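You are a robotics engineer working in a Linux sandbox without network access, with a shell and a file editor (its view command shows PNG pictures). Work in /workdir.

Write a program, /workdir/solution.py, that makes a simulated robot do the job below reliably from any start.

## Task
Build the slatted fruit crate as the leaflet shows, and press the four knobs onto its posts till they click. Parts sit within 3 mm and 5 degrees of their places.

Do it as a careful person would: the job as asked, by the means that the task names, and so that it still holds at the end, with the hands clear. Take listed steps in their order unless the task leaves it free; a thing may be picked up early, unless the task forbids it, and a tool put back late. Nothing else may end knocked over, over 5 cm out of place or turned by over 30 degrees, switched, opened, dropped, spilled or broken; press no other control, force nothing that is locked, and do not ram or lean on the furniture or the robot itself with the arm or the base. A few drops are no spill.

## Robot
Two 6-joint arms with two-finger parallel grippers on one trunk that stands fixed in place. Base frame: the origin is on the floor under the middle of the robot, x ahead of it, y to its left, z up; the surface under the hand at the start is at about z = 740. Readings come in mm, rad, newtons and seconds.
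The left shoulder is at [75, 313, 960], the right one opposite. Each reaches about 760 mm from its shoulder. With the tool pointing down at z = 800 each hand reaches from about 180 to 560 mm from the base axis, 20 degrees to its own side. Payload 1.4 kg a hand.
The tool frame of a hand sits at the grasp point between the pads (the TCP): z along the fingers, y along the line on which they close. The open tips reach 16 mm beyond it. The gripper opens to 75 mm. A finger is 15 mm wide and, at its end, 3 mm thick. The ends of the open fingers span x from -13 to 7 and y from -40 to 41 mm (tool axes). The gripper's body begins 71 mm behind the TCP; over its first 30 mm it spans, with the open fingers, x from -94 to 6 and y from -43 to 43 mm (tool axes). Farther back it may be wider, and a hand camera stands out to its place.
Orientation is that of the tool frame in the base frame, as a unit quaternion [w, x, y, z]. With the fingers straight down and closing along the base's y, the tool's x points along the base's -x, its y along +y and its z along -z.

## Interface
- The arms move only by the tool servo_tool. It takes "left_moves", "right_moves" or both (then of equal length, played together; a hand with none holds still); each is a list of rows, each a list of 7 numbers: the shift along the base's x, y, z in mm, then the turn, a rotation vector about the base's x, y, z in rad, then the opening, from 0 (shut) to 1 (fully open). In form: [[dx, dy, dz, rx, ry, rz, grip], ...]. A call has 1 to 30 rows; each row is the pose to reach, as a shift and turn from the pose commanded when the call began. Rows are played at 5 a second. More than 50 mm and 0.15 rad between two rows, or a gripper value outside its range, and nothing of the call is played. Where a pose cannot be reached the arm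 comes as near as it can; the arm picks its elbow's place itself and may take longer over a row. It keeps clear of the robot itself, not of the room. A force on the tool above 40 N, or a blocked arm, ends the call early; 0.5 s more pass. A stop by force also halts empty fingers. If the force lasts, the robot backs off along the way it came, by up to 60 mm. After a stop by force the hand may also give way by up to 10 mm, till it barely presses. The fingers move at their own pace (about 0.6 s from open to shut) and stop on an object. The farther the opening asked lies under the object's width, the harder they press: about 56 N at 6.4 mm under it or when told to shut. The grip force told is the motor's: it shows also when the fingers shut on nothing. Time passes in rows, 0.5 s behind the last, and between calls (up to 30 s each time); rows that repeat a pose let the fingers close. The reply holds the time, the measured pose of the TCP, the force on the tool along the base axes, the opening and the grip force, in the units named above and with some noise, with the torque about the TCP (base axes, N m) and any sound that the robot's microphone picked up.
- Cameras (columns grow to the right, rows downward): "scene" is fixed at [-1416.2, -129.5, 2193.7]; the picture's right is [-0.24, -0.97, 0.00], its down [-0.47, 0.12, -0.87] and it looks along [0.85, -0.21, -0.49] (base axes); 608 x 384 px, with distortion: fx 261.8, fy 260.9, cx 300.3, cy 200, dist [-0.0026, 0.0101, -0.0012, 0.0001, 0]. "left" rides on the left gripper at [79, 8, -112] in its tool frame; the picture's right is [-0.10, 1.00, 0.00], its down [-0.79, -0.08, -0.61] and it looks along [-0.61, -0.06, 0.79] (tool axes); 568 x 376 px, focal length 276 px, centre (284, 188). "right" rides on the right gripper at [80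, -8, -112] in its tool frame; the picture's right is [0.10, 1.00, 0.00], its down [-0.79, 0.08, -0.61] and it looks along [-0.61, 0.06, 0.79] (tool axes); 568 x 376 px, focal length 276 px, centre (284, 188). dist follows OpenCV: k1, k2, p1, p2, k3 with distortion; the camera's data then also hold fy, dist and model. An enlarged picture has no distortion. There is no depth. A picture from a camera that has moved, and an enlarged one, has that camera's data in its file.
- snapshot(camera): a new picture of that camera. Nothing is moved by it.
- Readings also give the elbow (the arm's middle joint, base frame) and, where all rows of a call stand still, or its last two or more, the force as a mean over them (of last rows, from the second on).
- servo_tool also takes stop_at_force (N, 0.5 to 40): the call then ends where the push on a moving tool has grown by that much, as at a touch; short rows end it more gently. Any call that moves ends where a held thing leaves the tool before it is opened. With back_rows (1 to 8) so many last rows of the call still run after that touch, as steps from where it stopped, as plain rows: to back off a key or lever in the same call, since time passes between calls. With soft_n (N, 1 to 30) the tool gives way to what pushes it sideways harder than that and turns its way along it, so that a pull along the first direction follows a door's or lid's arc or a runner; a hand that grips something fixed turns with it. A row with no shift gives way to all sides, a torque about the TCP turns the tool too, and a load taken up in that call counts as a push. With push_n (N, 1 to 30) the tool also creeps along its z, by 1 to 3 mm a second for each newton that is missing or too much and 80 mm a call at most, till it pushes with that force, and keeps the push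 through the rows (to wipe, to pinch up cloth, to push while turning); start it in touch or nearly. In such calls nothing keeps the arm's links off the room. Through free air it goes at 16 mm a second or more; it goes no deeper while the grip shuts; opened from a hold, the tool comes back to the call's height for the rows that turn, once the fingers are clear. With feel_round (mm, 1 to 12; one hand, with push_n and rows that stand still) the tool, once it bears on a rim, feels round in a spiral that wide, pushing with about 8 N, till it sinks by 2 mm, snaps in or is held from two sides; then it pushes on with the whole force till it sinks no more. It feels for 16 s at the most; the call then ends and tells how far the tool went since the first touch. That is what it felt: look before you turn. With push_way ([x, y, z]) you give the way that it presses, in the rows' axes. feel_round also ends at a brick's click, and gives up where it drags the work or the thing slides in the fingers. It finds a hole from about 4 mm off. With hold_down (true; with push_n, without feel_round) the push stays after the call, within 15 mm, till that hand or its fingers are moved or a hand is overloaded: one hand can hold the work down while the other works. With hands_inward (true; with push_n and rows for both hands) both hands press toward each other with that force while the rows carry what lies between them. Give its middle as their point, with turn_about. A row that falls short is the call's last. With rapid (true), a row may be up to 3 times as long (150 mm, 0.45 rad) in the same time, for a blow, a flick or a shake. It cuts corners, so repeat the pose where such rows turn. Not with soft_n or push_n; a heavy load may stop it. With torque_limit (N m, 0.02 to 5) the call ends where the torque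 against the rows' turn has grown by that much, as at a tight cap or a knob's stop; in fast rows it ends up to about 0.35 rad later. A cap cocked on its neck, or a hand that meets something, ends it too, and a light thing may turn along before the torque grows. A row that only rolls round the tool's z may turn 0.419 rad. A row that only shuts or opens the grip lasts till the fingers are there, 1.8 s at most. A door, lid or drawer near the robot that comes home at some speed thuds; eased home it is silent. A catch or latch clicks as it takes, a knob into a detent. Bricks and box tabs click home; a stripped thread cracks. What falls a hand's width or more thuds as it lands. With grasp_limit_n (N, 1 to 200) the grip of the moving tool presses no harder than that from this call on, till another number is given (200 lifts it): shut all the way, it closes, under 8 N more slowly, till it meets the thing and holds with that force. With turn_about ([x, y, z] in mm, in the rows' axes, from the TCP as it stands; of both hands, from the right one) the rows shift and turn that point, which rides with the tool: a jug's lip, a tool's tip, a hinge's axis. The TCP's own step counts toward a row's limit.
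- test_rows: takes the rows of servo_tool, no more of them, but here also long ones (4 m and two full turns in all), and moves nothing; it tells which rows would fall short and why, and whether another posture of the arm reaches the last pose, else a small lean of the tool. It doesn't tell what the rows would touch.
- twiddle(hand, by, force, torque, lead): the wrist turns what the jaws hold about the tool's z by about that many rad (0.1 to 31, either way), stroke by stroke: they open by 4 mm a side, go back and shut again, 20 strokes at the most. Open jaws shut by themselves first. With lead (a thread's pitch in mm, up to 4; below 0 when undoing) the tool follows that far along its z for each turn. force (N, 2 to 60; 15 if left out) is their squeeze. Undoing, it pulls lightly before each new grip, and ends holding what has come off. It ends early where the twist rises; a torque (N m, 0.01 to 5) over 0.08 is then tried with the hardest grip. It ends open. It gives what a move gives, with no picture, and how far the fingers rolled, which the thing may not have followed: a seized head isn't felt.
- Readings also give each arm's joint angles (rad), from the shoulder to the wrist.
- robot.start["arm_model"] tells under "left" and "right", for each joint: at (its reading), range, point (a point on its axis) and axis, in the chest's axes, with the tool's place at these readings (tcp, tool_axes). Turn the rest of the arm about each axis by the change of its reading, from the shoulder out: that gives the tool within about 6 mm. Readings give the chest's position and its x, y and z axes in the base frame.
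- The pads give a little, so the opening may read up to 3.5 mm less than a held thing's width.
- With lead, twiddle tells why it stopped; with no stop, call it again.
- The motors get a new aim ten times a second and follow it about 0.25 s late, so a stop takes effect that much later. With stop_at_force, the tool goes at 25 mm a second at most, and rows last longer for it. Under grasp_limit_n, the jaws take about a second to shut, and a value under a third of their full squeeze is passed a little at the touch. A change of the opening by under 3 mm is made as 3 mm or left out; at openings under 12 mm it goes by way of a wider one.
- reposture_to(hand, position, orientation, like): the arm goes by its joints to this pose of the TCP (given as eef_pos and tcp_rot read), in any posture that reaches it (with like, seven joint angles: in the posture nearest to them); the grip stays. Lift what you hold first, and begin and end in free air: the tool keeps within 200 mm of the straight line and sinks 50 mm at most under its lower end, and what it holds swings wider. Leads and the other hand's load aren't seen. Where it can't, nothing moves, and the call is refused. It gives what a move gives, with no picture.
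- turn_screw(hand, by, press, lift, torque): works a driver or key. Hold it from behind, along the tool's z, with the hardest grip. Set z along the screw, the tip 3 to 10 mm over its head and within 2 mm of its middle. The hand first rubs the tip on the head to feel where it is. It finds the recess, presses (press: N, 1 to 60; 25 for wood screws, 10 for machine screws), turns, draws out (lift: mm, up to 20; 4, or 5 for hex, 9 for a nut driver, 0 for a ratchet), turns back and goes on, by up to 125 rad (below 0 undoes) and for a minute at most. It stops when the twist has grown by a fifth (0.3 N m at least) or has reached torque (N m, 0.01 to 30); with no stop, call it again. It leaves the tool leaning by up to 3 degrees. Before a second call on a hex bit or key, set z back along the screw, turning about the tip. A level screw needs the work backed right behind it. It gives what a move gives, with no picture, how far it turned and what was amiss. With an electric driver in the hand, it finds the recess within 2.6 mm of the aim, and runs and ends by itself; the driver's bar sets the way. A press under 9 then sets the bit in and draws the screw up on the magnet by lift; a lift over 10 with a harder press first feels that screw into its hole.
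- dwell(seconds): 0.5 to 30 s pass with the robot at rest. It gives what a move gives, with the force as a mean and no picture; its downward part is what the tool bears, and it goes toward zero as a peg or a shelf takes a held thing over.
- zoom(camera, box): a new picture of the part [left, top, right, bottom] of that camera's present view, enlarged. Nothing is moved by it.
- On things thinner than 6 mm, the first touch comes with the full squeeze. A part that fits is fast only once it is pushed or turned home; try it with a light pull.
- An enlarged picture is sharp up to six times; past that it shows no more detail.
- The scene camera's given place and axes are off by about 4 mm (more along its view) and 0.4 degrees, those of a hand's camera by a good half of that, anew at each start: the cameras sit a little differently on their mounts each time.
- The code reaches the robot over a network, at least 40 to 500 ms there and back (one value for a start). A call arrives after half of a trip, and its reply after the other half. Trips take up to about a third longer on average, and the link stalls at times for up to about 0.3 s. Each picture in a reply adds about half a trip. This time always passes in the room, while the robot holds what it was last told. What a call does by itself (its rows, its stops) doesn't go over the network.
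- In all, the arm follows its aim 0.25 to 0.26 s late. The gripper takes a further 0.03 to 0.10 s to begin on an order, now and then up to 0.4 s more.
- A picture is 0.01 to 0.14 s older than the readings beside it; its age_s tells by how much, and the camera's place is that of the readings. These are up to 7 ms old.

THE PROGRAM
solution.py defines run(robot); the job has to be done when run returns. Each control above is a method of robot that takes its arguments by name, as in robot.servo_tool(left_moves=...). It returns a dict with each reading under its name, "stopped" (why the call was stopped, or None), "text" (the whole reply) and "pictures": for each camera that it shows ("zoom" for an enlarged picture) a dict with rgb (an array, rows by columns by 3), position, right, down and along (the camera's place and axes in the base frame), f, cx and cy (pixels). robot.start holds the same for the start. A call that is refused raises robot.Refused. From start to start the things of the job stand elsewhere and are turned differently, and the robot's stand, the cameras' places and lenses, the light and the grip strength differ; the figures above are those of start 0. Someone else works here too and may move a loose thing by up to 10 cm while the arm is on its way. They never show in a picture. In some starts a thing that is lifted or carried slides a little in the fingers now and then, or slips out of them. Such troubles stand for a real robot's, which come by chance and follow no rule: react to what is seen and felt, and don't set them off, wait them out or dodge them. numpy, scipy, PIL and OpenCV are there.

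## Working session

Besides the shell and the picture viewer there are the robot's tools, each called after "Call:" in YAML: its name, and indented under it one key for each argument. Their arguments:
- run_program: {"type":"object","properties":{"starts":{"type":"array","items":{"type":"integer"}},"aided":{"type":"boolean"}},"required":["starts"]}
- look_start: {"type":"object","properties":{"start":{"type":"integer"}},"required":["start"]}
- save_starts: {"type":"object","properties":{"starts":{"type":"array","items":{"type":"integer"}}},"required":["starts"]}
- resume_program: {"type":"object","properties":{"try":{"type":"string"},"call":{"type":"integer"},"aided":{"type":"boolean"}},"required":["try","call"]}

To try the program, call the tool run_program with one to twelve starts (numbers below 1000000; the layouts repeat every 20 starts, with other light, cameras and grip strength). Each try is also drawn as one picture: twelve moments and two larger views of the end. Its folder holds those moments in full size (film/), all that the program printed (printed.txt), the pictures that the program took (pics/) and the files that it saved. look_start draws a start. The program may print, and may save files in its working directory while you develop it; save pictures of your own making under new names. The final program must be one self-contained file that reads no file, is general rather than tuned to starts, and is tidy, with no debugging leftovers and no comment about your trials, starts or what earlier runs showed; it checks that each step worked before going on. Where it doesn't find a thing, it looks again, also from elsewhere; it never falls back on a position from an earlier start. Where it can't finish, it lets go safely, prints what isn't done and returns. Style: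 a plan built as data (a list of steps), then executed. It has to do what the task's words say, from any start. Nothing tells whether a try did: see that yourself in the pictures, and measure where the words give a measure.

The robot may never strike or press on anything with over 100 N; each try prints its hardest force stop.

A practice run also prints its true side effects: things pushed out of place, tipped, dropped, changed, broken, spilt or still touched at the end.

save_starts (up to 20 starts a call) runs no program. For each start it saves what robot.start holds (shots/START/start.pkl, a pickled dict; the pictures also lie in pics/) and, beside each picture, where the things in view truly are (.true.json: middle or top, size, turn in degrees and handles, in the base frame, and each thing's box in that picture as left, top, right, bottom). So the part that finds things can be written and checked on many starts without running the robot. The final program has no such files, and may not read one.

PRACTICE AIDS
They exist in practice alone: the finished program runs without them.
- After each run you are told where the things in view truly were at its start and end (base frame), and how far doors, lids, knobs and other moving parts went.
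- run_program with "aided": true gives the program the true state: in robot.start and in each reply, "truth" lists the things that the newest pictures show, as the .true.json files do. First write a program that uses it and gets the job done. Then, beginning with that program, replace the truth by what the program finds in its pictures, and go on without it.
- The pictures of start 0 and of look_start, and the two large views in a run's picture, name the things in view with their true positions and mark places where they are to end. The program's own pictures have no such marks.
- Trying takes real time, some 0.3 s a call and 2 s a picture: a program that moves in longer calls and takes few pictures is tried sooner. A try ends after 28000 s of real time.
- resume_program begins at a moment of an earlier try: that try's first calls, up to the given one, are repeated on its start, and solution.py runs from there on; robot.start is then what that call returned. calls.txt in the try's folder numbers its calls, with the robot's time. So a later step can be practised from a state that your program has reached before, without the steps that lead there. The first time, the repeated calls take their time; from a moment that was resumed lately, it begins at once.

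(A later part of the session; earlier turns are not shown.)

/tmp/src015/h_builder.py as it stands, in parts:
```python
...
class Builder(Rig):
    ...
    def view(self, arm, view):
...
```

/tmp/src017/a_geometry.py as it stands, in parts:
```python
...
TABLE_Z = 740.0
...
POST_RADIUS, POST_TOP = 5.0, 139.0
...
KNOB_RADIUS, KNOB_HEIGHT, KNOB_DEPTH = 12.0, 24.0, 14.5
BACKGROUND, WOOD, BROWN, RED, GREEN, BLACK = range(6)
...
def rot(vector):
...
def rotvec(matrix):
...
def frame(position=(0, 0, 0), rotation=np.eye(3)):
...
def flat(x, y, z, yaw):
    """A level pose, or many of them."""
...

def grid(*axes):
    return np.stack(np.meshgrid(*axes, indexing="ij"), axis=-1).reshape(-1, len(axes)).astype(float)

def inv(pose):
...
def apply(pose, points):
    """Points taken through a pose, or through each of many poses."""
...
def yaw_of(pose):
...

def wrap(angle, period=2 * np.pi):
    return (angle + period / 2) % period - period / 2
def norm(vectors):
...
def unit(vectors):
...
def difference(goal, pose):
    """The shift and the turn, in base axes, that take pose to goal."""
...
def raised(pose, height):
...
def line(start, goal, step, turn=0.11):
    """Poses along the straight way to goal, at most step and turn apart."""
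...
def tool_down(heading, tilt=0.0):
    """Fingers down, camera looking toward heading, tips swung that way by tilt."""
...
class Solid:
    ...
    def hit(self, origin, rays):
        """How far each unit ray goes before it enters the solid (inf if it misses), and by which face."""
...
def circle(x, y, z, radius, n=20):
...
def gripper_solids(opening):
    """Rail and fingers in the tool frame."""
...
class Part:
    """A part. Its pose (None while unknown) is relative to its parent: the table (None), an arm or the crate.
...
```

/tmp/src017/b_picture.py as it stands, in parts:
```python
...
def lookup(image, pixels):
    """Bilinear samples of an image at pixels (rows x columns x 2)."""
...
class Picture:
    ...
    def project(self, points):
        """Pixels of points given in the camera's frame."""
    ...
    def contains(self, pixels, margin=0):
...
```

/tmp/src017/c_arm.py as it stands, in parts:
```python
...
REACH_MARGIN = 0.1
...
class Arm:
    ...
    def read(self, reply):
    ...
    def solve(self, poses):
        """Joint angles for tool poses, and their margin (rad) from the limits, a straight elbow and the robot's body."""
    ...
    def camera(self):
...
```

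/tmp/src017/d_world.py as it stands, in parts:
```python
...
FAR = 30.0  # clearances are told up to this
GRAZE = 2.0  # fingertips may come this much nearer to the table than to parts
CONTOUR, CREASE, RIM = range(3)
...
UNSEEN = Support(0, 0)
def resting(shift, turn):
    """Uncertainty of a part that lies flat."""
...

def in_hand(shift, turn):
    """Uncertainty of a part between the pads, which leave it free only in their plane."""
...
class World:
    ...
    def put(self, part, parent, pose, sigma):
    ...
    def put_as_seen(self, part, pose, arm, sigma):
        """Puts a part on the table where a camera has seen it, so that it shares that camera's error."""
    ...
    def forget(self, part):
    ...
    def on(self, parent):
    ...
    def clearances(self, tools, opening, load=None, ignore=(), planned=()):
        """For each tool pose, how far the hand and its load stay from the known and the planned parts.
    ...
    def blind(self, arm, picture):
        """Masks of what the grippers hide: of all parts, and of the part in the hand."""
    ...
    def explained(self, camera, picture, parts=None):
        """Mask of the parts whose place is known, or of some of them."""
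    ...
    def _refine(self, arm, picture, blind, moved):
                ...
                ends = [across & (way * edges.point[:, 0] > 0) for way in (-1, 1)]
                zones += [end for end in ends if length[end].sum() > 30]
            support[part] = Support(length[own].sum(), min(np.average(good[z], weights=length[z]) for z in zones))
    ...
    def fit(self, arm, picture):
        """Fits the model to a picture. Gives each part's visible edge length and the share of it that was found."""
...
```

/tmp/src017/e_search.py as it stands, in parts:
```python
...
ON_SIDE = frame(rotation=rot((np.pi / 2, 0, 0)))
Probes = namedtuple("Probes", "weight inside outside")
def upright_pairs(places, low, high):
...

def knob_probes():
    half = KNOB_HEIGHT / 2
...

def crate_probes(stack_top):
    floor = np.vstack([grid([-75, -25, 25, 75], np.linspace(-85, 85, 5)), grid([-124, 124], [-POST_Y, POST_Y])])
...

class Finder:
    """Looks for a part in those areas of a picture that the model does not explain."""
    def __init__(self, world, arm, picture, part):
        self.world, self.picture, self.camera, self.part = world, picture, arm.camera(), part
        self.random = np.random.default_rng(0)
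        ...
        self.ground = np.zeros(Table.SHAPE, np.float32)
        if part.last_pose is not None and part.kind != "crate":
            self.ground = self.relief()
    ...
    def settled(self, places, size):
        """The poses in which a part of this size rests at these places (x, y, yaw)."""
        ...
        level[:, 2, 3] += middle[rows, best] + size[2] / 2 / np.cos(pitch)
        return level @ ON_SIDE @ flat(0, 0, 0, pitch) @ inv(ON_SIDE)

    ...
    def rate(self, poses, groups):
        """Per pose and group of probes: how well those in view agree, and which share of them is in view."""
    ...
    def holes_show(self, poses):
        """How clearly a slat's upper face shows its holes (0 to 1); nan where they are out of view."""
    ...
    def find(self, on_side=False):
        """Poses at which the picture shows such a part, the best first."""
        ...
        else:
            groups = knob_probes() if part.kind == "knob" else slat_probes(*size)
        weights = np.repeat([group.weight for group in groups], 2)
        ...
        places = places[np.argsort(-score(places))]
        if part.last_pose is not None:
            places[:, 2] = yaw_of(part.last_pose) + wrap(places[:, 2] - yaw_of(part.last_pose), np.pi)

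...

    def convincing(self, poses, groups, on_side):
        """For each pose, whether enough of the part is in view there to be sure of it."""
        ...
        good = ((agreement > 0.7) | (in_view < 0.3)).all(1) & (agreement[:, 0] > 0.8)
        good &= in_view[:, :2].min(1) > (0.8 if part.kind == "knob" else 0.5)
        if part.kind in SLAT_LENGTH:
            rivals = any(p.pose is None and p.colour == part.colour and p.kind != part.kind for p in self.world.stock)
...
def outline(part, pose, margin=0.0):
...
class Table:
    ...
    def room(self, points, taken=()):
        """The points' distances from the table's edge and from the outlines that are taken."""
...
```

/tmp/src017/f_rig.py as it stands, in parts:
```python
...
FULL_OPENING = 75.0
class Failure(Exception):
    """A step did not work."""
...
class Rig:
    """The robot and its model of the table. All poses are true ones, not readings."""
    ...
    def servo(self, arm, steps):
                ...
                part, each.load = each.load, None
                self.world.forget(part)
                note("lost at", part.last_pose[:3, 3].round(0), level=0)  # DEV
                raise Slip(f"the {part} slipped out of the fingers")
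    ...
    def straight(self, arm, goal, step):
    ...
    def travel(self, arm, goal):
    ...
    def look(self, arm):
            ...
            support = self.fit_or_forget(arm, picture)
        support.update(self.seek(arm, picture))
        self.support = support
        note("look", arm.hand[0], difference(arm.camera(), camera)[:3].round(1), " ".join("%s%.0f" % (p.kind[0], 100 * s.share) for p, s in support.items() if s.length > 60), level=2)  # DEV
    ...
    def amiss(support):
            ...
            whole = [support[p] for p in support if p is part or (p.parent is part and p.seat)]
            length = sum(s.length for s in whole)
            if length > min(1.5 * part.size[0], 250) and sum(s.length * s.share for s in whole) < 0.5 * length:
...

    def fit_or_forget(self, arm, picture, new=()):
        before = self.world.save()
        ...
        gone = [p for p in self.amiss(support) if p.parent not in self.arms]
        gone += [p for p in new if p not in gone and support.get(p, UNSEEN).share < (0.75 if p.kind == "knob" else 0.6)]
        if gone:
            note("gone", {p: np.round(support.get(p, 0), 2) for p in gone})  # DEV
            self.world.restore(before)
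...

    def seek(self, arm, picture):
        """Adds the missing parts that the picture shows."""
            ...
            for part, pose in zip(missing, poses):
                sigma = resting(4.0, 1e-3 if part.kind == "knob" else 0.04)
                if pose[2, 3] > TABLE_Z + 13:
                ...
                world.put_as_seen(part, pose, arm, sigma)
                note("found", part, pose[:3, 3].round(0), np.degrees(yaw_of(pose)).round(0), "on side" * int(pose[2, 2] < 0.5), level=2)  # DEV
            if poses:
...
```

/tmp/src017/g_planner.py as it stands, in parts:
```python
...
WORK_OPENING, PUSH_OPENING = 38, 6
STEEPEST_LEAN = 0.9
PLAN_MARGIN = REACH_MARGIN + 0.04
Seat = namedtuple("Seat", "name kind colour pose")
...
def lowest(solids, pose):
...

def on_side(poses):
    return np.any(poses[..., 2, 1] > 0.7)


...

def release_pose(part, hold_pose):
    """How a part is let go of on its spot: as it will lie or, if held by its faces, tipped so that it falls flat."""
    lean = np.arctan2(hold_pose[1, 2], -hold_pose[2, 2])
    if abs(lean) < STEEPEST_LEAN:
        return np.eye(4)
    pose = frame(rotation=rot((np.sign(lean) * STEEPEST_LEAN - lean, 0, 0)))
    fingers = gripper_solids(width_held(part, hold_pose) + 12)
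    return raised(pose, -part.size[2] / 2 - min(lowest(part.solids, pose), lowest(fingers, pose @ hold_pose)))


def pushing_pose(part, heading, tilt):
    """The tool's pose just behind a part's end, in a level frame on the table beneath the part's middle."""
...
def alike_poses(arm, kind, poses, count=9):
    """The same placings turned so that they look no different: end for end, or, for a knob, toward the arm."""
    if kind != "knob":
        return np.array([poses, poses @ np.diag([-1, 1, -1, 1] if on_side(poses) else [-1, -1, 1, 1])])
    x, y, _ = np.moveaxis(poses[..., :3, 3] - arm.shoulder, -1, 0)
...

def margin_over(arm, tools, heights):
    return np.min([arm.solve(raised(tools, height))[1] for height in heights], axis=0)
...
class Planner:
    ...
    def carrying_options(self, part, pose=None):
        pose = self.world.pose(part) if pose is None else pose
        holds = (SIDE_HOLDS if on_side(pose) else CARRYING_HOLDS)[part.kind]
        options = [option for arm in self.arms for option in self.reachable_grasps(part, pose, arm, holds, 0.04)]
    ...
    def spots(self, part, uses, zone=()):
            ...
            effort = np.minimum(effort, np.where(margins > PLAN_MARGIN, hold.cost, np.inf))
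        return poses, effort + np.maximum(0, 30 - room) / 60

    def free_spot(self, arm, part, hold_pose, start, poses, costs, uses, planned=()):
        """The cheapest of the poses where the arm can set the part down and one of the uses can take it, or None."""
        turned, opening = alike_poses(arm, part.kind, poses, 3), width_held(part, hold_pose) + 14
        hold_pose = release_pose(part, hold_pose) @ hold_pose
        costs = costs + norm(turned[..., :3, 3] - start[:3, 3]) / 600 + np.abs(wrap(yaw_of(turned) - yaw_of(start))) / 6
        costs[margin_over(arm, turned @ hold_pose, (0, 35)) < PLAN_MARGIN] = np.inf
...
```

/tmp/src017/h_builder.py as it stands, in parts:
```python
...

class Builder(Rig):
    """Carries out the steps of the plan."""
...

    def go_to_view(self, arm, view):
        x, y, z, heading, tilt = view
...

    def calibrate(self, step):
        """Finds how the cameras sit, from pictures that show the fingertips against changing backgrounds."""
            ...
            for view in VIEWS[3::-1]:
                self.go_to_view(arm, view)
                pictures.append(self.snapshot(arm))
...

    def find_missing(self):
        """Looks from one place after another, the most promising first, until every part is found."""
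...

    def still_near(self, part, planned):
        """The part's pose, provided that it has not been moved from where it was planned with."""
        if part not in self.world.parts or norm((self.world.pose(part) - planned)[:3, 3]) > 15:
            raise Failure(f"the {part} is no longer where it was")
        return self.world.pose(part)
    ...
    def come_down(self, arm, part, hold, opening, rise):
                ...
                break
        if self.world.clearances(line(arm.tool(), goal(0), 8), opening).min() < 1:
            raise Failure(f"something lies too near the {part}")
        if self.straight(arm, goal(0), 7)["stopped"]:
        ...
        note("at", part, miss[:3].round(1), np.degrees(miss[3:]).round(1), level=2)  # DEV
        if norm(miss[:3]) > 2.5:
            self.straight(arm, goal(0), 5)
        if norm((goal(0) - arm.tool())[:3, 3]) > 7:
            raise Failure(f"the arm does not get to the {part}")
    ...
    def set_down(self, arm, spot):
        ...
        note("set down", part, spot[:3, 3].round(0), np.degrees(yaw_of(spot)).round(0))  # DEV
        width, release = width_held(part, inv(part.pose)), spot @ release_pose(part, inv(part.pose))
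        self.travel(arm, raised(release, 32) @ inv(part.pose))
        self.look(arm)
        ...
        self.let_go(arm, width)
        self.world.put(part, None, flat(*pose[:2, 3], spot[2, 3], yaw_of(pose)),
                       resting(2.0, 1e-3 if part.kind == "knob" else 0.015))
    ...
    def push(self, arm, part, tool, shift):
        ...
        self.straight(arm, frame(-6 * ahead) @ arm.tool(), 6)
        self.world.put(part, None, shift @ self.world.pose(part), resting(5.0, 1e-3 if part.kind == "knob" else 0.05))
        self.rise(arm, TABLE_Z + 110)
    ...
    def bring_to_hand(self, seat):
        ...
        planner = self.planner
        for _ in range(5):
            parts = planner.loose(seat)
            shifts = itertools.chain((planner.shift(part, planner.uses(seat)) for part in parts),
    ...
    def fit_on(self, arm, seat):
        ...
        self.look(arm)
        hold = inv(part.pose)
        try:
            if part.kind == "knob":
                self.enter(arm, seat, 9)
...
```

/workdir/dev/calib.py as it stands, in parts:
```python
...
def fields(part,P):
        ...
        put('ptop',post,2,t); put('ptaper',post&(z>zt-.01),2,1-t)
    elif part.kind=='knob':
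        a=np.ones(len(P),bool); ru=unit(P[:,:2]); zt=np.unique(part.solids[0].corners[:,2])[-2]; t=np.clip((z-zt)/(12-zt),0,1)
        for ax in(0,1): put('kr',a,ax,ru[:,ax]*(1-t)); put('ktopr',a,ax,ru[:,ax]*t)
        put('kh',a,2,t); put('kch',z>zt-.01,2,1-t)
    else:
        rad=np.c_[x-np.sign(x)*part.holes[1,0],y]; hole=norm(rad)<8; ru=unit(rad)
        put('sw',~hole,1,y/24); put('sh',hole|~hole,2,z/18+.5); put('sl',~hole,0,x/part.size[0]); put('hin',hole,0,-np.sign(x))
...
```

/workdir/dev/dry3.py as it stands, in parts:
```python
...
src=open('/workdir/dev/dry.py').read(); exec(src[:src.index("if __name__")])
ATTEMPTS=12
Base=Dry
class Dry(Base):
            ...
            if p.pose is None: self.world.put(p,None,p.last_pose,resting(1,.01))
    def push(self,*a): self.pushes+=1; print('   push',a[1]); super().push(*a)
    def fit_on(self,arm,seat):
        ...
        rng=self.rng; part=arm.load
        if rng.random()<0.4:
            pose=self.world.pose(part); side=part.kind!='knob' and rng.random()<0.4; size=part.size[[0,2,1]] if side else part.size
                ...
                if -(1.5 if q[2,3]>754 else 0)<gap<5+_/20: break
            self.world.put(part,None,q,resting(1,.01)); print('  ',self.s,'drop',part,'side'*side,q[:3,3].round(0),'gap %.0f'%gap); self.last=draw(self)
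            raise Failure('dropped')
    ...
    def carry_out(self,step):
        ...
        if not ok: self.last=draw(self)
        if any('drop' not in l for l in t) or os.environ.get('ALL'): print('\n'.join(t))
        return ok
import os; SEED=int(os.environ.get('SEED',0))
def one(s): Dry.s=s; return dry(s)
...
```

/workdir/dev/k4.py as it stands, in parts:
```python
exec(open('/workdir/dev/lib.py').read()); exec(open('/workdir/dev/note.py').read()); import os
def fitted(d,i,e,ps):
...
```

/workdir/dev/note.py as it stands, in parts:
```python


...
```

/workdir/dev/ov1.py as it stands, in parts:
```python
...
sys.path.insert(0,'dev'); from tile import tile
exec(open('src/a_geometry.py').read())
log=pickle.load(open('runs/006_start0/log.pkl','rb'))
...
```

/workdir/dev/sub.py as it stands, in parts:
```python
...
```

View /workdir/dev/t.png

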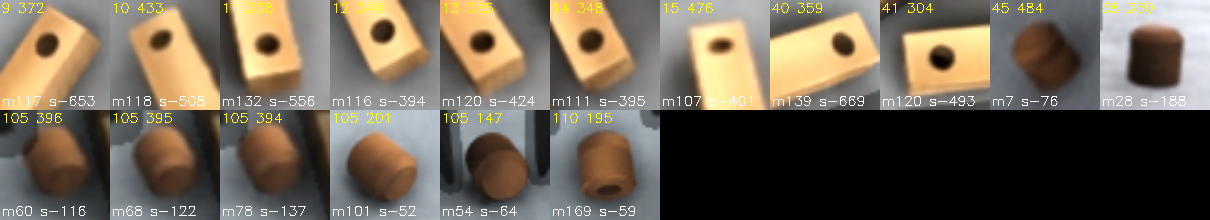

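```bash
cd /workdir && export OMP_NUM_THREADS=1 OPENBLAS_NUM_THREADS=1; cat > /tmp/e.py <<'EOF'
exec(open('/workdir/dev/sub.py').read())
# geometry
sub('a_geometry.py','''def grid(*axes):''','''def pitched(angle):
    return frame(rotation=rot((0, angle, 0)))


def grid(*axes):''')
sub('a_geometry.py','''def wrap(angle''','''def heading_of(pose):
    """The yaw of a pose that may be pitched by any angle."""
    return np.arctan2(-pose[..., 0, 1], pose[..., 1, 1])


def wrap(angle''')
# ends of far slats do not count
sub('d_world.py','''zones += [end for end in ends if length[end].sum() > 30]''','''zones += [end for end in ends if length[end].sum() > 30 and depth[end].mean() < CLOSE_RANGE]''')
sub('d_world.py','''GRAZE = 2.0''','''CLOSE_RANGE = 300.0  # up to this distance a camera tells the details of a part
GRAZE = 2.0''')
sub('d_world.py','''def in_hand(shift, turn):''','''def lying(part, pose, shift):
    """Uncertainty of a part that has been found or left on the table or on other parts."""
    sigma = resting(shift, shift / 100 if part.kind != "knob" else 0.15 if abs(pose[2, 2]) < 0.5 else 1e-3)
    if pose[2, 3] > TABLE_Z + 13:
        sigma[2:5] = 5.0, 0.08, 0.08
    return sigma


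def in_hand(shift, turn):''')
# finder
between('e_search.py','def knob_probes():','def crate_probes','''def knob_probes(may_have_tumbled):
    half = KNOB_HEIGHT / 2
    inside, low, high, outside = (7, -4, 4, 20) if may_have_tumbled else (8, 3 - half, half - 2, 16.5)
    return [Probes(1, upright_pairs(circle(0, 0, 0, inside, 8), low, high),
                   upright_pairs(circle(0, 0, 0, outside, 12), -half, half))]


''')
sub('e_search.py','''class Finder:''','''class KnobPatch:
    """The patch of a picture around a knob, which tells whether it stands, lies on its side or is upside down."""

    STANCES = [np.eye(4), pitched(np.pi)] + [flat(0, 0, 0, k * np.pi / 12) @ pitched(np.pi / 2) for k in range(24)]
    SIZE, SLACK, SPACING = 34, 5, 1.1

    def __init__(self, world, arm, picture, knob, pose):
        camera, self.pose, self.solid = arm.camera(), pose, knob.solids[0]
        self.eye, sight = camera[:3, 3], unit((pose - camera)[:3, 3])
        across = unit(np.cross(sight, camera[:3, 1]))
        size = self.SIZE + 2 * self.SLACK
        steps = (np.arange(size) - (size - 1) / 2) * self.SPACING
        points = (pose[:3, 3] + grid(steps, steps) @ [across, np.cross(sight, across)]).reshape(size, size, 3)
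        self.rays = unit(points[self.SLACK:-self.SLACK, self.SLACK:-self.SLACK] - self.eye).reshape(-1, 3)
        pixels = picture.project(apply(inv(camera), points))
        hidden = world.blind(arm, picture)[0] | world.explained(camera, picture, set(world.parts) - {knob})
        self.valid = (lookup(np.float32(hidden), pixels) < 0.1) & picture.contains(pixels, 1)
        red, blue, self.light = cv2.split(lookup(picture.shades, pixels))
        wood = np.clip(2 * (red - blue) / max(0.5, np.median((red - blue)[14:-14, 14:-14])) - 0.5, 0, 1)
        self.wood = cv2.morphologyEx(wood, cv2.MORPH_CLOSE, np.ones((11, 11)))
        self.detail = np.clip(self.light - self.blurred(self.light, self.wood * self.valid, 2.0), -0.2, 0.2)

    @staticmethod
    def blurred(image, mask, width):
        sums, counts = (cv2.GaussianBlur(np.float32(values), (0, 0), width) for values in (image * mask, mask))
        return sums / (counts + 1e-4)

    def sums(self, image, template):
        """The sum of an image under a template, for each way of laying the template on the patch."""
        return cv2.matchTemplate(np.float32(image * self.valid), np.float32(template), cv2.TM_CCORR)

    def match(self, pose):
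        """How well outline, hole and creases fit the knob in this pose, and how many samples its outline misses."""
        eye, rays, shape = apply(inv(pose), self.eye), self.rays @ pose[:3, :3], (self.SIZE, self.SIZE)
        distance, face = self.solid.hit(eye, rays)
        normals, shown = self.solid.normals[face].reshape(*shape, 3), np.isfinite(distance).reshape(shape)
        radius = norm(eye[:2] + rays[:, :2] * np.minimum(distance, 1e4)[:, None]).reshape(shape)
        bottom = shown & (normals[..., 2] < -0.9)
        hole, ring = bottom & (radius < POST_RADIUS + 0.3), bottom & (np.abs(radius - 8.5) < 2)
        missed = (self.wood * self.valid).sum() - self.sums(2 * self.wood - 1, shown)
        areas = np.array([self.sums(1, mask) for mask in (hole, ring)])
        in_hole, on_ring = [self.sums(self.light, mask) for mask in (hole, ring)] / np.maximum(areas, 1)
        score = 1.5 * areas.min(0) * np.clip(4 * (on_ring - in_hole) - 1, -1, 1) - missed
        lit, inner = self.blurred(normals @ pose[2, :3], shown & ~hole, 0.6), cv2.erode(np.uint8(shown & ~hole), None)
        creases = inner * (lit - self.blurred(lit, inner, 2.0))
        score += 80 * self.sums(self.detail, creases) - 12 * self.sums(1, creases ** 2)
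        return score.max(), missed.flat[score.argmax()]

    def best_pose(self, margin):
        """The given pose, or another that fits better by the margin; None if the patch shows no whole knob."""
        poses = [self.pose] + [flat(*self.pose[:3, 3], heading_of(self.pose)) @ stance for stance in self.STANCES]
        scores, missed = np.array([self.match(pose) for pose in poses]).T
        best = scores.argmax() if scores.max() > scores[0] + margin else 0
        return poses[best] if missed[best] < 180 and self.valid[10:-10, 10:-10].mean() > 0.8 else None


class Finder:''')
sub('e_search.py','''self.world, self.picture, self.camera, self.part = world, picture, arm.camera(), part''','''self.world, self.arm, self.picture, self.camera, self.part = world, arm, picture, arm.camera(), part
        self.was_lost = part.last_pose is not None''')
sub('e_search.py','''if part.last_pose is not None and part.kind != "crate":''','''if self.was_lost and part.kind != "crate":''')
sub('e_search.py','''knob_probes() if''','''knob_probes(self.was_lost) if''')
between('e_search.py','''        if part.last_pose is not None:
            places''','    def convincing','''        if self.was_lost:
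            turn = wrap(places[:, 2] - yaw_of(part.last_pose), np.pi)
            places[:, 2] = yaw_of(part.last_pose) + turn * (part.kind != "knob")

        poses, found = self.settled(places, size), []
        for pose in poses[self.convincing(poses, groups, on_side)]:
            if all((np.abs(apply(inv(other), pose[:3, 3])[:2]) > 0.8 * size[:2]).any() for other in found):
                found.append(pose)
        if self.was_lost and part.kind == "knob":
            found = [KnobPatch(self.world, self.arm, self.picture, part, pose).best_pose(10) for pose in found]
        return [pose @ ON_SIDE if on_side else pose for pose in found if pose is not None]

''')
sub('e_search.py','''return level @ ON_SIDE @ flat(0, 0, 0, pitch) @ inv(ON_SIDE)''','''return level @ ON_SIDE @ flat(0, 0, 0, pitch) @ inv(ON_SIDE)''')
# rig
sub('f_rig.py','''        support.update(self.seek(arm, picture))
''','''        self.check_knobs(arm, picture)
        support.update(self.seek(arm, picture))
''')
between('f_rig.py','''            length = sum(s.length for s in whole)''','''    def fit_or_forget''','''            found, missed = (sum(s.length * (s.share - k) * (1 - 2 * k) for s in whole) for k in (0, 1))
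            if missed > max(found, min(part.size[0], 130)):
                result.append(part)
        return result

''')
sub('f_rig.py','''            found, missed = (sum(s.length * (s.share - k) * (1 - 2 * k) for s in whole) for k in (0, 1))
''','''            found, missed = sum(s.length * s.share for s in whole), sum(s.length * (1 - s.share) for s in whole)
''')
sub('f_rig.py','''        gone += [p for p in new if p not in gone and support.get(p, UNSEEN).share < (0.75 if p.kind == "knob" else 0.6)]
''','''        gone += [p for p in new if p not in gone
                 and support.get(p, UNSEEN).share < (0.75 if p.kind == "knob" and p.last_pose is None else 0.6)]
''')
sub('f_rig.py','''    def seek(self, arm, picture):''','''    def check_knobs(self, arm, picture):
        """Notices nearby knobs that do not stand or lie as the model has them."""
        for knob in (part for part in self.world.on(None) if part.kind == "knob"):
            at = apply(inv(arm.camera()), knob.pose[:3, 3])
            if 30 < at[2] and norm(at) < CLOSE_RANGE and picture.contains(picture.project(at), 20):
                pose = KnobPatch(self.world, arm, picture, knob, knob.pose).best_pose(30)
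                if pose is not None and pose is not knob.pose:
                    note("stance", pose[:3, 3].round(0), knob.pose[:3, 2].round(2), "->", pose[:3, 2].round(2))  # DEV
                    self.world.put_as_seen(knob, pose, arm, lying(knob, pose, 2.0))

    def seek(self, arm, picture):''')
between('f_rig.py','''                sigma = resting(4.0''','''                note("found"''','''                world.put_as_seen(part, pose, arm, lying(part, pose, 4.0))
''')
sub('f_rig.py','''"on side" * int(pose[2, 2] < 0.5), level=2)''','''pose[:3, 2].round(2) if pose[2, 2] < 0.99 else "", level=2)''')
# planner
sub('g_planner.py','''STEEPEST_LEAN = 0.9
''','''STEEPEST_LEAN, LOW_TILTS = 0.9, (-0.6, 0.75)  # how far the tool can lean and tilt just above the table
''')
sub('g_planner.py','''

def on_side(poses):''','''

def tipping(hold_pose):
    """The turn of a held part away from level that it takes to keep the gripper off the table."""
    x, y, z = hold_pose[:3, 2]
    if abs(y) > abs(x):
        lean = np.arctan2(y, -z)
        return frame(rotation=rot((np.clip(lean, -STEEPEST_LEAN, STEEPEST_LEAN) - lean, 0, 0)))
    tilt = np.arctan2(x, -z)
    return pitched(tilt - np.clip(tilt, *LOW_TILTS))


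def righting_holds():
    """Holds on a tumbled knob from which the wrist can stand it up or, if it is upside down, lay it on its side."""
    holds = []
    for pitch, hold in itertools.product((np.pi / 2, -np.pi / 2, np.pi),
                                         round_holds(-KNOB_RADIUS, np.linspace(*LOW_TILTS, 10))):
        pose = pitched(-pitch) @ hold.pose
        left = norm(rotvec(tipping(pose)))
        holds += [Hold(left, pose, pose)] * bool(left < abs(pitch) - 1.0)
    return holds


SIDE_HOLDS["knob"] = righting_holds()


def on_side(poses):''')
between('g_planner.py','def release_pose','def pushing_pose','''def release_pose(part, hold_pose):
    """How a part is let go of on its spot: as it will lie or, if it has to be, tipped so that it falls flat."""
    pose, fingers = tipping(hold_pose), gripper_solids(width_held(part, hold_pose) + 12)
    return raised(pose, -part.size[2] / 2 - min(lowest(part.solids, pose), lowest(fingers, pose @ hold_pose)))


def is_tipped(hold_pose):
    return tipping(hold_pose)[2, 2] < 0.995


''')
between('g_planner.py','''    if kind != "knob":
        return np.array([poses, poses @''','def margin_over','''    if kind != "knob" or np.any(np.abs(poses[..., 2, 2]) < 0.5):
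        return np.array([poses, poses @ np.diag([-1, 1, -1, 1] if on_side(poses) else [-1, -1, 1, 1])])
    x, y, _ = np.moveaxis(poses[..., :3, 3] - arm.shoulder, -1, 0)
    outward, way_up = np.arctan2(y, x) - heading_of(poses), np.sign(poses[..., 2, 2])
    turns = 0.4 * np.array([0, 1, -1, 2, -2, 3, -3, 4, -4])[:count]
    return np.array([poses @ flat(0, 0, 0, way_up * (outward + turn)) for turn in turns])


''')
sub('g_planner.py','''(SIDE_HOLDS if on_side(pose) else CARRYING_HOLDS)''','''(SIDE_HOLDS if pose[2, 2] < 0.5 else CARRYING_HOLDS)''')
sub('g_planner.py','''        turned, opening = alike_poses(arm, part.kind, poses, 3), width_held(part, hold_pose) + 14
''','''        turned = alike_poses(arm, part.kind, poses, 9 if is_tipped(hold_pose) else 3)
        opening = width_held(part, hold_pose) + 14
''')
sub('g_planner.py','''np.abs(wrap(yaw_of(turned) - yaw_of(start))) / 6''','''np.abs(wrap(heading_of(turned) - heading_of(start))) / 6''')
sub('g_planner.py','''np.abs(wrap(heading_of(turned) - heading_of(start))) / 6''','''np.abs(wrap(yaw_of(turned) - yaw_of(start))) / 6''')
sub('g_planner.py','''        return poses, effort + np.maximum(0, 30 - room) / 60''','''        from_edge = self.table.room(apply(poses, spine(part))).min(1)
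        return poses, effort + (np.maximum(0, 30 - room) + np.maximum(0, 60 - from_edge)) / 60''')
# builder
sub('h_builder.py','''        if part not in self.world.parts or norm((self.world.pose(part) - planned)[:3, 3]) > 15:
''','''        if part not in self.world.parts or norm(difference(self.world.pose(part), planned) * (1, 1, 1, 40, 40, 40)) > 17:
''')
sub('h_builder.py','''        if self.world.clearances(line(arm.tool(), goal(0), 8), opening).min() < 1:
''','''        support = self.support.get(part, UNSEEN)
        if support.length > 30 and support.share < 0.35:
            self.world.forget(part)
        if self.world.clearances(line(arm.tool(), goal(0), 8), opening).min() < 1:
''')
sub('h_builder.py','''        if norm(miss[:3]) > 2.5:
            self.straight(arm, goal(0), 5)
''','''        if 2.5 < norm(miss[:3]) < 11:
            self.straight(arm, goal(0), 5)
''')
between('h_builder.py','''        width, release = width_held(part, inv(part.pose))''','''        self.travel(arm, raised(release, 32)''','''        hold = inv(part.pose)
        width, release = width_held(part, hold), spot @ release_pose(part, hold)
''')
between('h_builder.py','''        self.world.put(part, None, flat(*pose[:2, 3], spot[2, 3], yaw_of(pose)),''','''            self.world.forget(part)
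            self.straight(arm, arm.tool() @ frame''','''        self.world.put(part, None, flat(*pose[:2, 3], spot[2, 3], yaw_of(pose)), lying(part, spot, 2.0))
        if is_tipped(hold):
''')
sub('h_builder.py','''resting(5.0, 1e-3 if part.kind == "knob" else 0.05))''','''lying(part, part.pose, 5.0))''')
between('h_builder.py','''    def find_missing(self):''','''    def still_near''','''    def close_views(self, point):
        """Arms and tool poses from which a camera looks at a point from nearby and from several sides."""
        for arm, turn in itertools.product(sorted(self.arms, key=lambda a: norm(a.shoulder - point)), (0, 1.2, -1.2)):
            x, y, _ = point - arm.shoulder
            for distance, tilt in itertools.product((150, 210), (0, 0.35, -0.3, 0.6)):
                tool = frame(point, tool_down(np.arctan2(y, x) + turn, tilt)) @ frame((0, 0, -distance))
                if arm.solve(tool)[1] > REACH_MARGIN and self.world.clearances([tool], FULL_OPENING)[0] > 25:
                    yield arm, tool
                    break

    def views_for(self, part):
        """Arms and tool poses from which to look for a part, the most promising first."""
        views = [(arm, view_pose(arm, view)) for arm, view in itertools.product(self.arms, VIEWS[::-1])]
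        if part.last_pose is not None:
            point = np.r_[part.last_pose[:2, 3], TABLE_Z]
            views.sort(key=lambda view: norm(apply(view[1], (-90, 0, 200)) - point) + 150 * (view[0] not in self.out))
            if not any(arm.load for arm in self.arms):
                yield from self.close_views(point)
        yield from views

    def find_missing(self):
        """Looks from one place after another until every part is found. If that fails, all are to be found anew."""
        searches = {part: self.views_for(part) for part in self.world.stock}
        while missing := [part for part in self.world.stock if part.pose is None]:
            arm, tool = next(searches[missing[0]], (None, None))
            if arm is None:
                for part in self.world.on(None):
                    self.world.forget(part)
                raise Failure("not found: " + ", ".join(map(repr, missing)))
            self.travel(arm, tool)
            self.look(arm)

''')
between('h_builder.py','''    def go_to_view(self, arm, view):''','''    def calibrate''','')
s=open('/workdir/src/h_builder.py').read().replace('self.go_to_view(arm, view)','self.travel(arm, view_pose(arm, view))'); open('/workdir/src/h_builder.py','w').write(s)
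sub('h_builder.py','''class Builder(Rig):''','''def view_pose(arm, view):
    x, y, z, heading, tilt = view
    return frame((x, arm.side * y, z), tool_down(arm.side * heading, tilt))


class Builder(Rig):''')
sub('h_builder.py','''        for _ in range(5):
            parts = planner.loose(seat)''','''        for _ in range(6):
            parts = planner.loose(seat)''')
EOF
python3 /tmp/e.py && cat > /tmp/p.py <<'EOF'
exec(open('/workdir/dev/lib.py').read())
for h in SIDE_HOLDS['knob']:
    k=Part('knob',BROWN); r=release_pose(k,h.pose); print(round(h.cost,2),h.pose[:3,3],h.pose[:3,2],'release z',r[2,3].round(1),'low',round(lowest(k.solids,r)+12,1))
for kind in CARRYING_HOLDS:
    k=Part(kind,BROWN); print(kind,sum(is_tipped(h.pose) for h in CARRYING_HOLDS[kind]),max(release_pose(k,h.pose)[2,3] for h in CARRYING_HOLDS[kind]), sum(is_tipped(h.pose) for h in SIDE_HOLDS[kind]),len(SIDE_HOLDS[kind]))
EOF
python3 /tmp/p.py
```

```text
0.22 [-7.53  0.    4.78] [ 0.83  0.   -0.56] release z 2.3 low 0.0
0.37 [-8.08  0.    3.95] [ 0.9   0.   -0.43] release z 3.5 low 0.0
0.52 [-8.26  0.    3.02] [ 0.96  0.   -0.3 ] release z 4.4 low 0.0
0.52 [8.95 0.   2.14] [-0.9   0.   -0.43] release z 4.4 low 0.0
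0.37 [8.66 0.   3.13] [-0.83  0.   -0.56] release z 3.5 low 0.0
0.22 [7.98 0.   4.04] [-0.73  0.   -0.68] release z 2.3 low 0.0
1.79 [-4.78  0.   -7.53] [0.56 0.   0.83] release z 1.7 low 0.0
1.94 [-3.95  0.   -8.08] [0.43 0.   0.9 ] release z 2.4 low 0.0
2.09 [-3.02  0.   -8.26] [0.3  0.   0.96] release z 2.9 low 0.0
2.09 [ 2.14  0.   -8.95] [-0.43  0.    0.9 ] release z 2.9 low 0.0
1.94 [ 3.13  0.   -8.66] [-0.56  0.    0.83] release z 2.4 low 0.0
1.79 [ 4.04  0.   -7.98] [-0.68  0.    0.73] release z 1.7 low 0.0
short 0 4.736773424269153 98 98
long 0 6.486044348742899 98 98
knob 0 1.1380509830982533 12 12
```

```bash
cd /workdir && export OMP_NUM_THREADS=1 OPENBLAS_NUM_THREADS=1; cat > dev/k9.py <<'EOF'
"""check_knobs and seek over the knob set"""
exec(open('/workdir/dev/k4.py').read().split("\nif __name__")[0])
def one(item):
    d,i,e,ps=item; W,arm,pic,rgb=fitted(*item); r=Rig.__new__(Rig); r.world=W; r.arms=W.arms; NOTES.clear(); CALLS[0]=i; t=time.time()
    r.check_knobs(arm,pic); t=time.time()-t; before=set(W.parts); sup={}
    if any(p.kind=='knob' and p.pose is None and p.last_pose is not None for p in W.stock): sup=r.seek(arm,pic)
    out=[l for _,l in NOTES if 'stance' in l or 'gone {knob' in l]+['[%d] new %s %s %.2f'%(i,p.pose[:3,3].round(),p.pose[:3,2].round(1),sup[p].share) for p in W.parts if p not in before and p.kind=='knob']
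    for k in list(_runs):
        if k!=d: del _runs[k]
    return d,out,t
from multiprocessing import Pool
res=Pool(2).map(one,SET,20); print('check time',np.mean([r[2] for r in res]))
for d,g in itertools.groupby(res,key=lambda r:r[0]):
    L=sum((r[1] for r in g),[])
    if L: print(d,len(L)); print('\n'.join('   '+l for l in L[:9]))
EOF
time python3 dev/k9.py
```

```text
check time 0.05075305599277302
015_start202 1
   [16] new [533. 356. 752.] [-0. -0.  1.] 1.00
015_start209 1
   [24] new [603. 391. 752.] [-0. -0.  1.] 1.00
015_start214 1
   [17] new [ 357. -174.  752.] [ 0. -0.  1.] 1.00
017_start305 17
   [104] new [411.  67. 752.] [ 0.9 -0.4  0. ] 1.00
   [106] new [410.  67. 752.] [ 0.9 -0.4  0. ] 1.00
   [110] new [410.  67. 752.] [ 0.9 -0.4  0. ] 1.00
   [113] new [410.  68. 752.] [ 0.5  0.8 -0. ] 0.64
   [117] stance [411.  68. 752.] [ 0. -0.  1.] -> [-0.95  0.32  0.  ]
   [119] stance [411.  68. 752.] [0. 0. 1.] -> [-0.83  0.55  0.  ]
   [206] new [613. 154. 752.] [-0.8  0.6  0. ] 0.72
   [861] new [364. 194. 752.] [-0.8  0.6  0. ] 0.88
   [564] new [ 361. -273.  752.] [-0. -0.  1.] 1.00
017_start307 7
   [797] new [642. 332. 752.] [ 0.1 -1.   0. ] 0.95
   [803] new [643. 335. 752.] [-0.1  1.  -0. ] 1.00
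   [807] new [638. 335. 752.] [ 0.1 -1.  -0. ] 0.95
   [811] new [643. 334. 752.] [-0.2  1.  -0. ] 0.94
   [813] new [643. 333. 752.] [ 0.2 -1.  -0. ] 1.00
   [815] new [636. 333. 752.] [-0.1  1.  -0. ] 1.00
   [822] new [644. 335. 752.] [ 0.5 -0.9 -0. ] 1.00
017_start310 21
   [107] new [562.  49. 752.] [-1.  -0.1  0. ] 0.97
   [119] new [562.  50. 752.] [-1.  -0.1  0. ] 0.97
   [896] new [509. 311. 752.] [ 0. -0. -1.] 1.00
   [898] stance [511. 311. 752.] [ 0. -0.  1.] -> [ 0.  0. -1.]
   [900] stance [511. 311. 752.] [0. 0. 1.] -> [ 0.  0. -1.]
   [902] stance [511. 311. 752.] [0. 0. 1.] -> [ 0.  0. -1.]
   [1236] new [496. 197. 752.] [0.3 0.9 0. ] 0.99
   [1239] stance [496. 198. 752.] [-0.  0.  1.] -> [0.33 0.94 0.  ]
   [1054] stance [519. 231. 752.] [0. 0. 1.] -> [ 0.  0. -1.]
017_start315 17
   [524] new [433.  26. 752.] [ 0.  0. -1.] 0.99
   [553] stance [434.  27. 752.] [0. 0. 1.] -> [ 0.  0. -1.]
   [555] stance [434.  27. 752.] [0. 0. 1.] -> [ 0.  0. -1.]
   [557] stance [434.  27. 752.] [0. 0. 1.] -> [ 0.  0. -1.]
   [897] new [ 341. -316.  752.] [-0.3 -0.9  0. ] 0.91
   [647] stance [ 290. -370.  752.] [ 0. -0.  1.] -> [ 0. -0. -1.]
   [1087] stance [ 289. -369.  752.] [-0. -0.  1.] -> [ 0. -0. -1.]
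   [743] stance [ 300. -369.  752.] [ 0. -0.  1.] -> [ 0. -0. -1.]
   [1091] stance [ 288. -369.  752.] [ 0. -0.  1.] -> [ 0. -0. -1.]
017_start316 24
   [651] new [292.  74. 752.] [ 0.  0. -1.] 1.00
   [653] stance [292.  76. 752.] [0. 0. 1.] -> [ 0.  0. -1.]
   [655] stance [292.  76. 752.] [0. 0. 1.] -> [ 0.  0. -1.]
   [660] stance [292.  76. 752.] [0. 0. 1.] -> [ 0.  0. -1.]
   [666] new [279.  -6. 752.] [ 0.8 -0.6 -0. ] 0.97
   [668] new [280.  -6. 752.] [ 0.8 -0.6 -0. ] 0.97
   [671] gone {knob: array([79.29,  0.32])}
   [671] new [278.  -6. 752.] [-0.8  0.6  0. ] 0.94
   [673] new [278.  -6. 752.] [-0.8  0.6 -0. ] 1.00
017_start318 8
   [493] new [302.  41. 752.] [ 0. -0.  1.] 1.00
   [538] new [337. -73. 752.] [ 0. -0. -1.] 0.93
   [924] new [298.  -6. 752.] [ 0. -0.  1.] 1.00
   [767] stance [280. -31. 752.] [-0.  0.  1.] -> [ 0.  0. -1.]
   [855] stance [280. -32. 752.] [-0. -0.  1.] -> [ 0.  0. -1.]
   [615] stance [329. -30. 752.] [0. 0. 1.] -> [ 0.  0. -1.]
   [861] stance [279. -32. 752.] [-0.  0.  1.] -> [ 0.  0. -1.]
   [859] stance [280. -32. 752.] [-0.  0.  1.] -> [ 0.  0. -1.]
017_start319 3
   [797] new [460. 200. 752.] [0. 0. 1.] 1.00
   [1005] new [460. 200. 752.] [-0. -0.  1.] 1.00
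   [1109] new [460. 199. 752.] [-0. -0.  1.] 1.00
real	1m27.240s
user	2m39.923s
sys	0m3.892s
```

```bash
cd /workdir && export OMP_NUM_THREADS=1 OPENBLAS_NUM_THREADS=1; awk -F'[][]' '$2>=178 && $2<=235' runs/017_start305/notes.txt | grep -v "look " | cut -c1-150 | head -24; cat > /tmp/p.py <<'EOF'
exec(open('/workdir/dev/lib.py').read()); exec(open('/workdir/dev/note.py').read())
W,arm,pic,rgb=state('017_start305',187); W.fit(arm,pic); part=next(p for p in W.stock if p.pose is None and p.kind=='short'); print([p for p in W.stock if p.pose is None])
def conv(self,poses,groups,on_side,_c=Finder.convincing):
    a,v=self.rate(poses[:40:10],groups); print(poses[:40:10,:3,3],poses[:40:10,:3,0],a,v,self.holes_show(poses[:40:10]),sep='\n'); return _c(self,poses,groups,on_side)
Finder.convincing=conv; print(Finder(W,arm,pic,part).find())
EOF
python3 /tmp/p.py
```

```text
[182] INJECT drop short plain slat [540. 160. 839.]
[183] lost at [540. 160. 839.]
[183] FAIL first two short slats: the short plain slat slipped out of the fingers
[187] amiss {knob: array([98.71,  0.38])}
[191]   found long plain slat [ 581. -279.  749.] 169.0 
[191] gone {long plain slat: array([561.99,   0.48])}
[191]   found short plain slat [ 607. -281.  752.] -11.0 on side
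[196] amiss {short plain slat: array([318.78,   0.49])}
[198] amiss {short plain slat: array([265.74,   0.  ])}
[198] gone {short plain slat: array([281.17,   0.07])}
[204] amiss {knob: array([98.02,  0.36])}
[204] gone {knob: array([100.85,   0.35])}
[204]   found long plain slat [ 580. -280.  749.] 169.0 
[211]   found knob [364. 193. 752.] -63.0 
[211] gone {knob: array([89.27,  0.67])}
[213]   found knob [365. 193. 752.] -80.0 
[218] amiss {knob: array([111.19,   0.26])}
[218] gone {knob: array([111.46,   0.49])}
[218]   found knob [363. 193. 752.] -118.0 
[218] gone {knob: array([111.58,   0.47])}
[227]   found short plain slat [544. 203. 767.] -48.0 
[231] amiss {short plain slat: array([261.77,   0.47])}
[long plain slat, short plain slat]
[[544.77 204.67 766.83]
 [546.03 203.3  766.83]
 [546.55 210.35 766.83]
 [559.24 219.59 766.84]]
[[ 0.64 -0.77 -0.  ]
 [ 0.65 -0.76  0.  ]
 [ 0.61 -0.79 -0.  ]
 [ 0.44 -0.9  -0.  ]]
[[1.   0.86 0.   0.88 1.   1.  ]
 [1.   0.88 0.   0.75 1.   1.  ]
 [0.86 0.87 0.   1.   1.   1.  ]
 [0.62 0.83 0.   1.   1.   0.98]]
[[0.46 0.94 0.   1.   1.   1.  ]
 [0.42 0.94 0.   1.   1.   1.  ]
 [0.29 0.94 0.   1.   1.   1.  ]
 [0.33 0.88 0.5  1.   1.   1.  ]]
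[[nan  1.]
 [nan  1.]
 [nan  1.]
 [nan  1.]]
[]
```

```bash
cd /workdir && export OMP_NUM_THREADS=1 OPENBLAS_NUM_THREADS=1; cat > /tmp/e.py <<'EOF'
exec(open('/workdir/dev/sub.py').read())
sub('e_search.py','''        good &= in_view[:, :2].min(1) > (0.8 if part.kind == "knob" else 0.5)
''','''        on_others = poses[:, 2, 3] > TABLE_Z + 13
        good &= in_view[:, :2].min(1) > (0.8 if part.kind == "knob" else np.where(on_others, 0.35, 0.5))
''')
s=open('/workdir/dev/dry3.py').read()
s=s.replace("    def push(self,*a)","""    def set_down(self,arm,spot):
        part=arm.load; rel=spot@tipping(inv(part.pose)); super().set_down(arm,spot)
        if part.kind=='knob' and rel[2,2]<0.7:
            part.pose=flat(*part.pose[:3,3],np.arctan2(rel[1,2],rel[0,2]))@pitched(np.pi/2); print('   laid on its side')
    def push(self,*a)""")
s=s.replace("if rng.random()<0.4:","if rng.random()<(0.6 if part.kind=='knob' else SLATS):").replace("import os;","import os; SLATS=float(os.environ.get('SLATS',0.4));")
s=s.replace("            self.world.put(part,None,q,","""            if part.kind=='knob':
                for _ in range(300):
                    q=flat(*(pose[:2,3]+rng.normal(size=2)*40),752,rng.uniform(0,7))
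                    if self.planner.table.room(q[:3,3],[outline(o,o.pose) for o in self.world.on(None)])>12: break
                side=rng.random()<0.6; q=q@pitched(np.pi/2 if side else np.pi); gap=self.planner.table.room(q[:3,3],[outline(o,o.pose) for o in self.world.on(None)])-12
            self.world.put(part,None,q,""").replace("ATTEMPTS=12","ATTEMPTS=20").replace("if any('drop' not in l for l in t)","if any('drop' not in l and 'laid' not in l for l in t)")
open('/workdir/dev/dry3.py','w').write(s)
EOF
python3 /tmp/e.py; time SLATS=0 V=0 timeout 570 python3 dev/dry3.py 0 1 2 3 4 5 6 7 8 9 2>&1 | cut -c1-170 | uniq | tail -60
```

```text
   laid on its side
[273]    UNREACHABLE row -0.09 [538. 195. 823.] route
[281]    UNREACHABLE row -0.09 [542. 184. 818.] straight
[282]    UNREACHABLE row -0.11 [542. 184. 832.] rise
[283]    UNREACHABLE row -0.08 [539. 192. 830.] route
7 OK moves 7 pulls 1 crate [ 424. -100.] 36.0 looks 186 calls 293 rows 1820 17s
   9 drop knob side [390. 207. 752.] gap 74
   9 drop knob side [422. 152. 752.] gap 24
   9 drop knob  [351. 184. 752.] gap 34
[255]    UNREACHABLE row -0.09 [312. 126. 818.] straight
[256]    UNREACHABLE row -0.11 [312. 126. 831.] rise
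   laid on its side
   9 drop knob side [340. 194. 752.] gap 22
   push knob
   9 drop knob side [324. 195. 752.] gap 6
   9 drop knob side [395.  92. 752.] gap 76
   push knob
9 OK moves 13 pulls 2 crate [520. -60.] 61.0 looks 246 calls 396 rows 2569 33s
   8 drop knob side [370. -39. 752.] gap 25
   8 drop knob  [332. -45. 752.] gap 10
   laid on its side
   8 drop knob side [ 395. -138.  752.] gap 73
   8 drop knob side [ 347. -164.  752.] gap 74
   8 drop knob  [ 282. -188.  752.] gap 10
   laid on its side
   8 drop knob  [ 311. -259.  752.] gap 38
   laid on its side
   8 drop knob side [ 363. -265.  752.] gap 90
   8 drop knob  [ 402. -277.  752.] gap 130
   laid on its side
   push knob
   8 drop knob  [ 422. -155.  752.] gap 107
[422]    UNREACHABLE row -0.09 [ 312. -126.  818.] straight
[423]    UNREACHABLE row -0.11 [ 312. -126.  831.] rise
   laid on its side
   push knob
[439] route [ 340.32 -124.75  791.98] [ 334.19 -113.73  792.03] [ 2.63 30.  ] -6.568161796549248
four knobs: there is no free way for the arm
[440] route [ 340.32 -124.75  817.38] [ 314.03 -123.46  792.03] [ 2.63 30.  ] -1.874708937088755
four knobs: there is no free way for the arm
[441] route [ 340.32 -124.75  830.08] [325.93 233.53 792.03] [ 2.63 11.86] -14.954688399281167
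four knobs: there is no free way for the arm
[442]    UNREACHABLE row -0.08 [ 340. -125.  843.] rise
[442] route [ 340.32 -124.75  842.79] [325.93 233.53 792.03] [ 3.68 11.86] -9.86373785878618
four knobs: there is no free way for the arm
[443]    UNREACHABLE row -0.16 [ 340. -125.  855.] rise
[443] route [ 340.32 -124.75  855.49] [325.93 233.53 792.03] [ 6.01 11.86] -5.070510091275537
four knobs: there is no free way for the arm
[444]    UNREACHABLE row -0.19 [ 340. -125.  868.] rise
[444] route [ 340.32 -124.75  868.19] [325.93 233.53 792.03] [ 7.04 11.86] 0.35777350873581604
four knobs: there is no free way for the arm
[445]    UNREACHABLE row -0.21 [ 340. -125.  881.] rise
[446]    UNREACHABLE row -0.23 [ 340. -125.  894.] route
   8 drop knob side [285. 223. 752.] gap 14
   8 drop knob  [320. 270. 752.] gap 50
   laid on its side
   8 drop knob  [277. -98. 752.] gap 6
   laid on its side
   push knob
8 OK moves 23 pulls 1 crate [460. 120.] 40.0 looks 330 calls 537 rows 3393 58s
real	2m47.166s
user	4m59.710s
sys	0m4.312s
```

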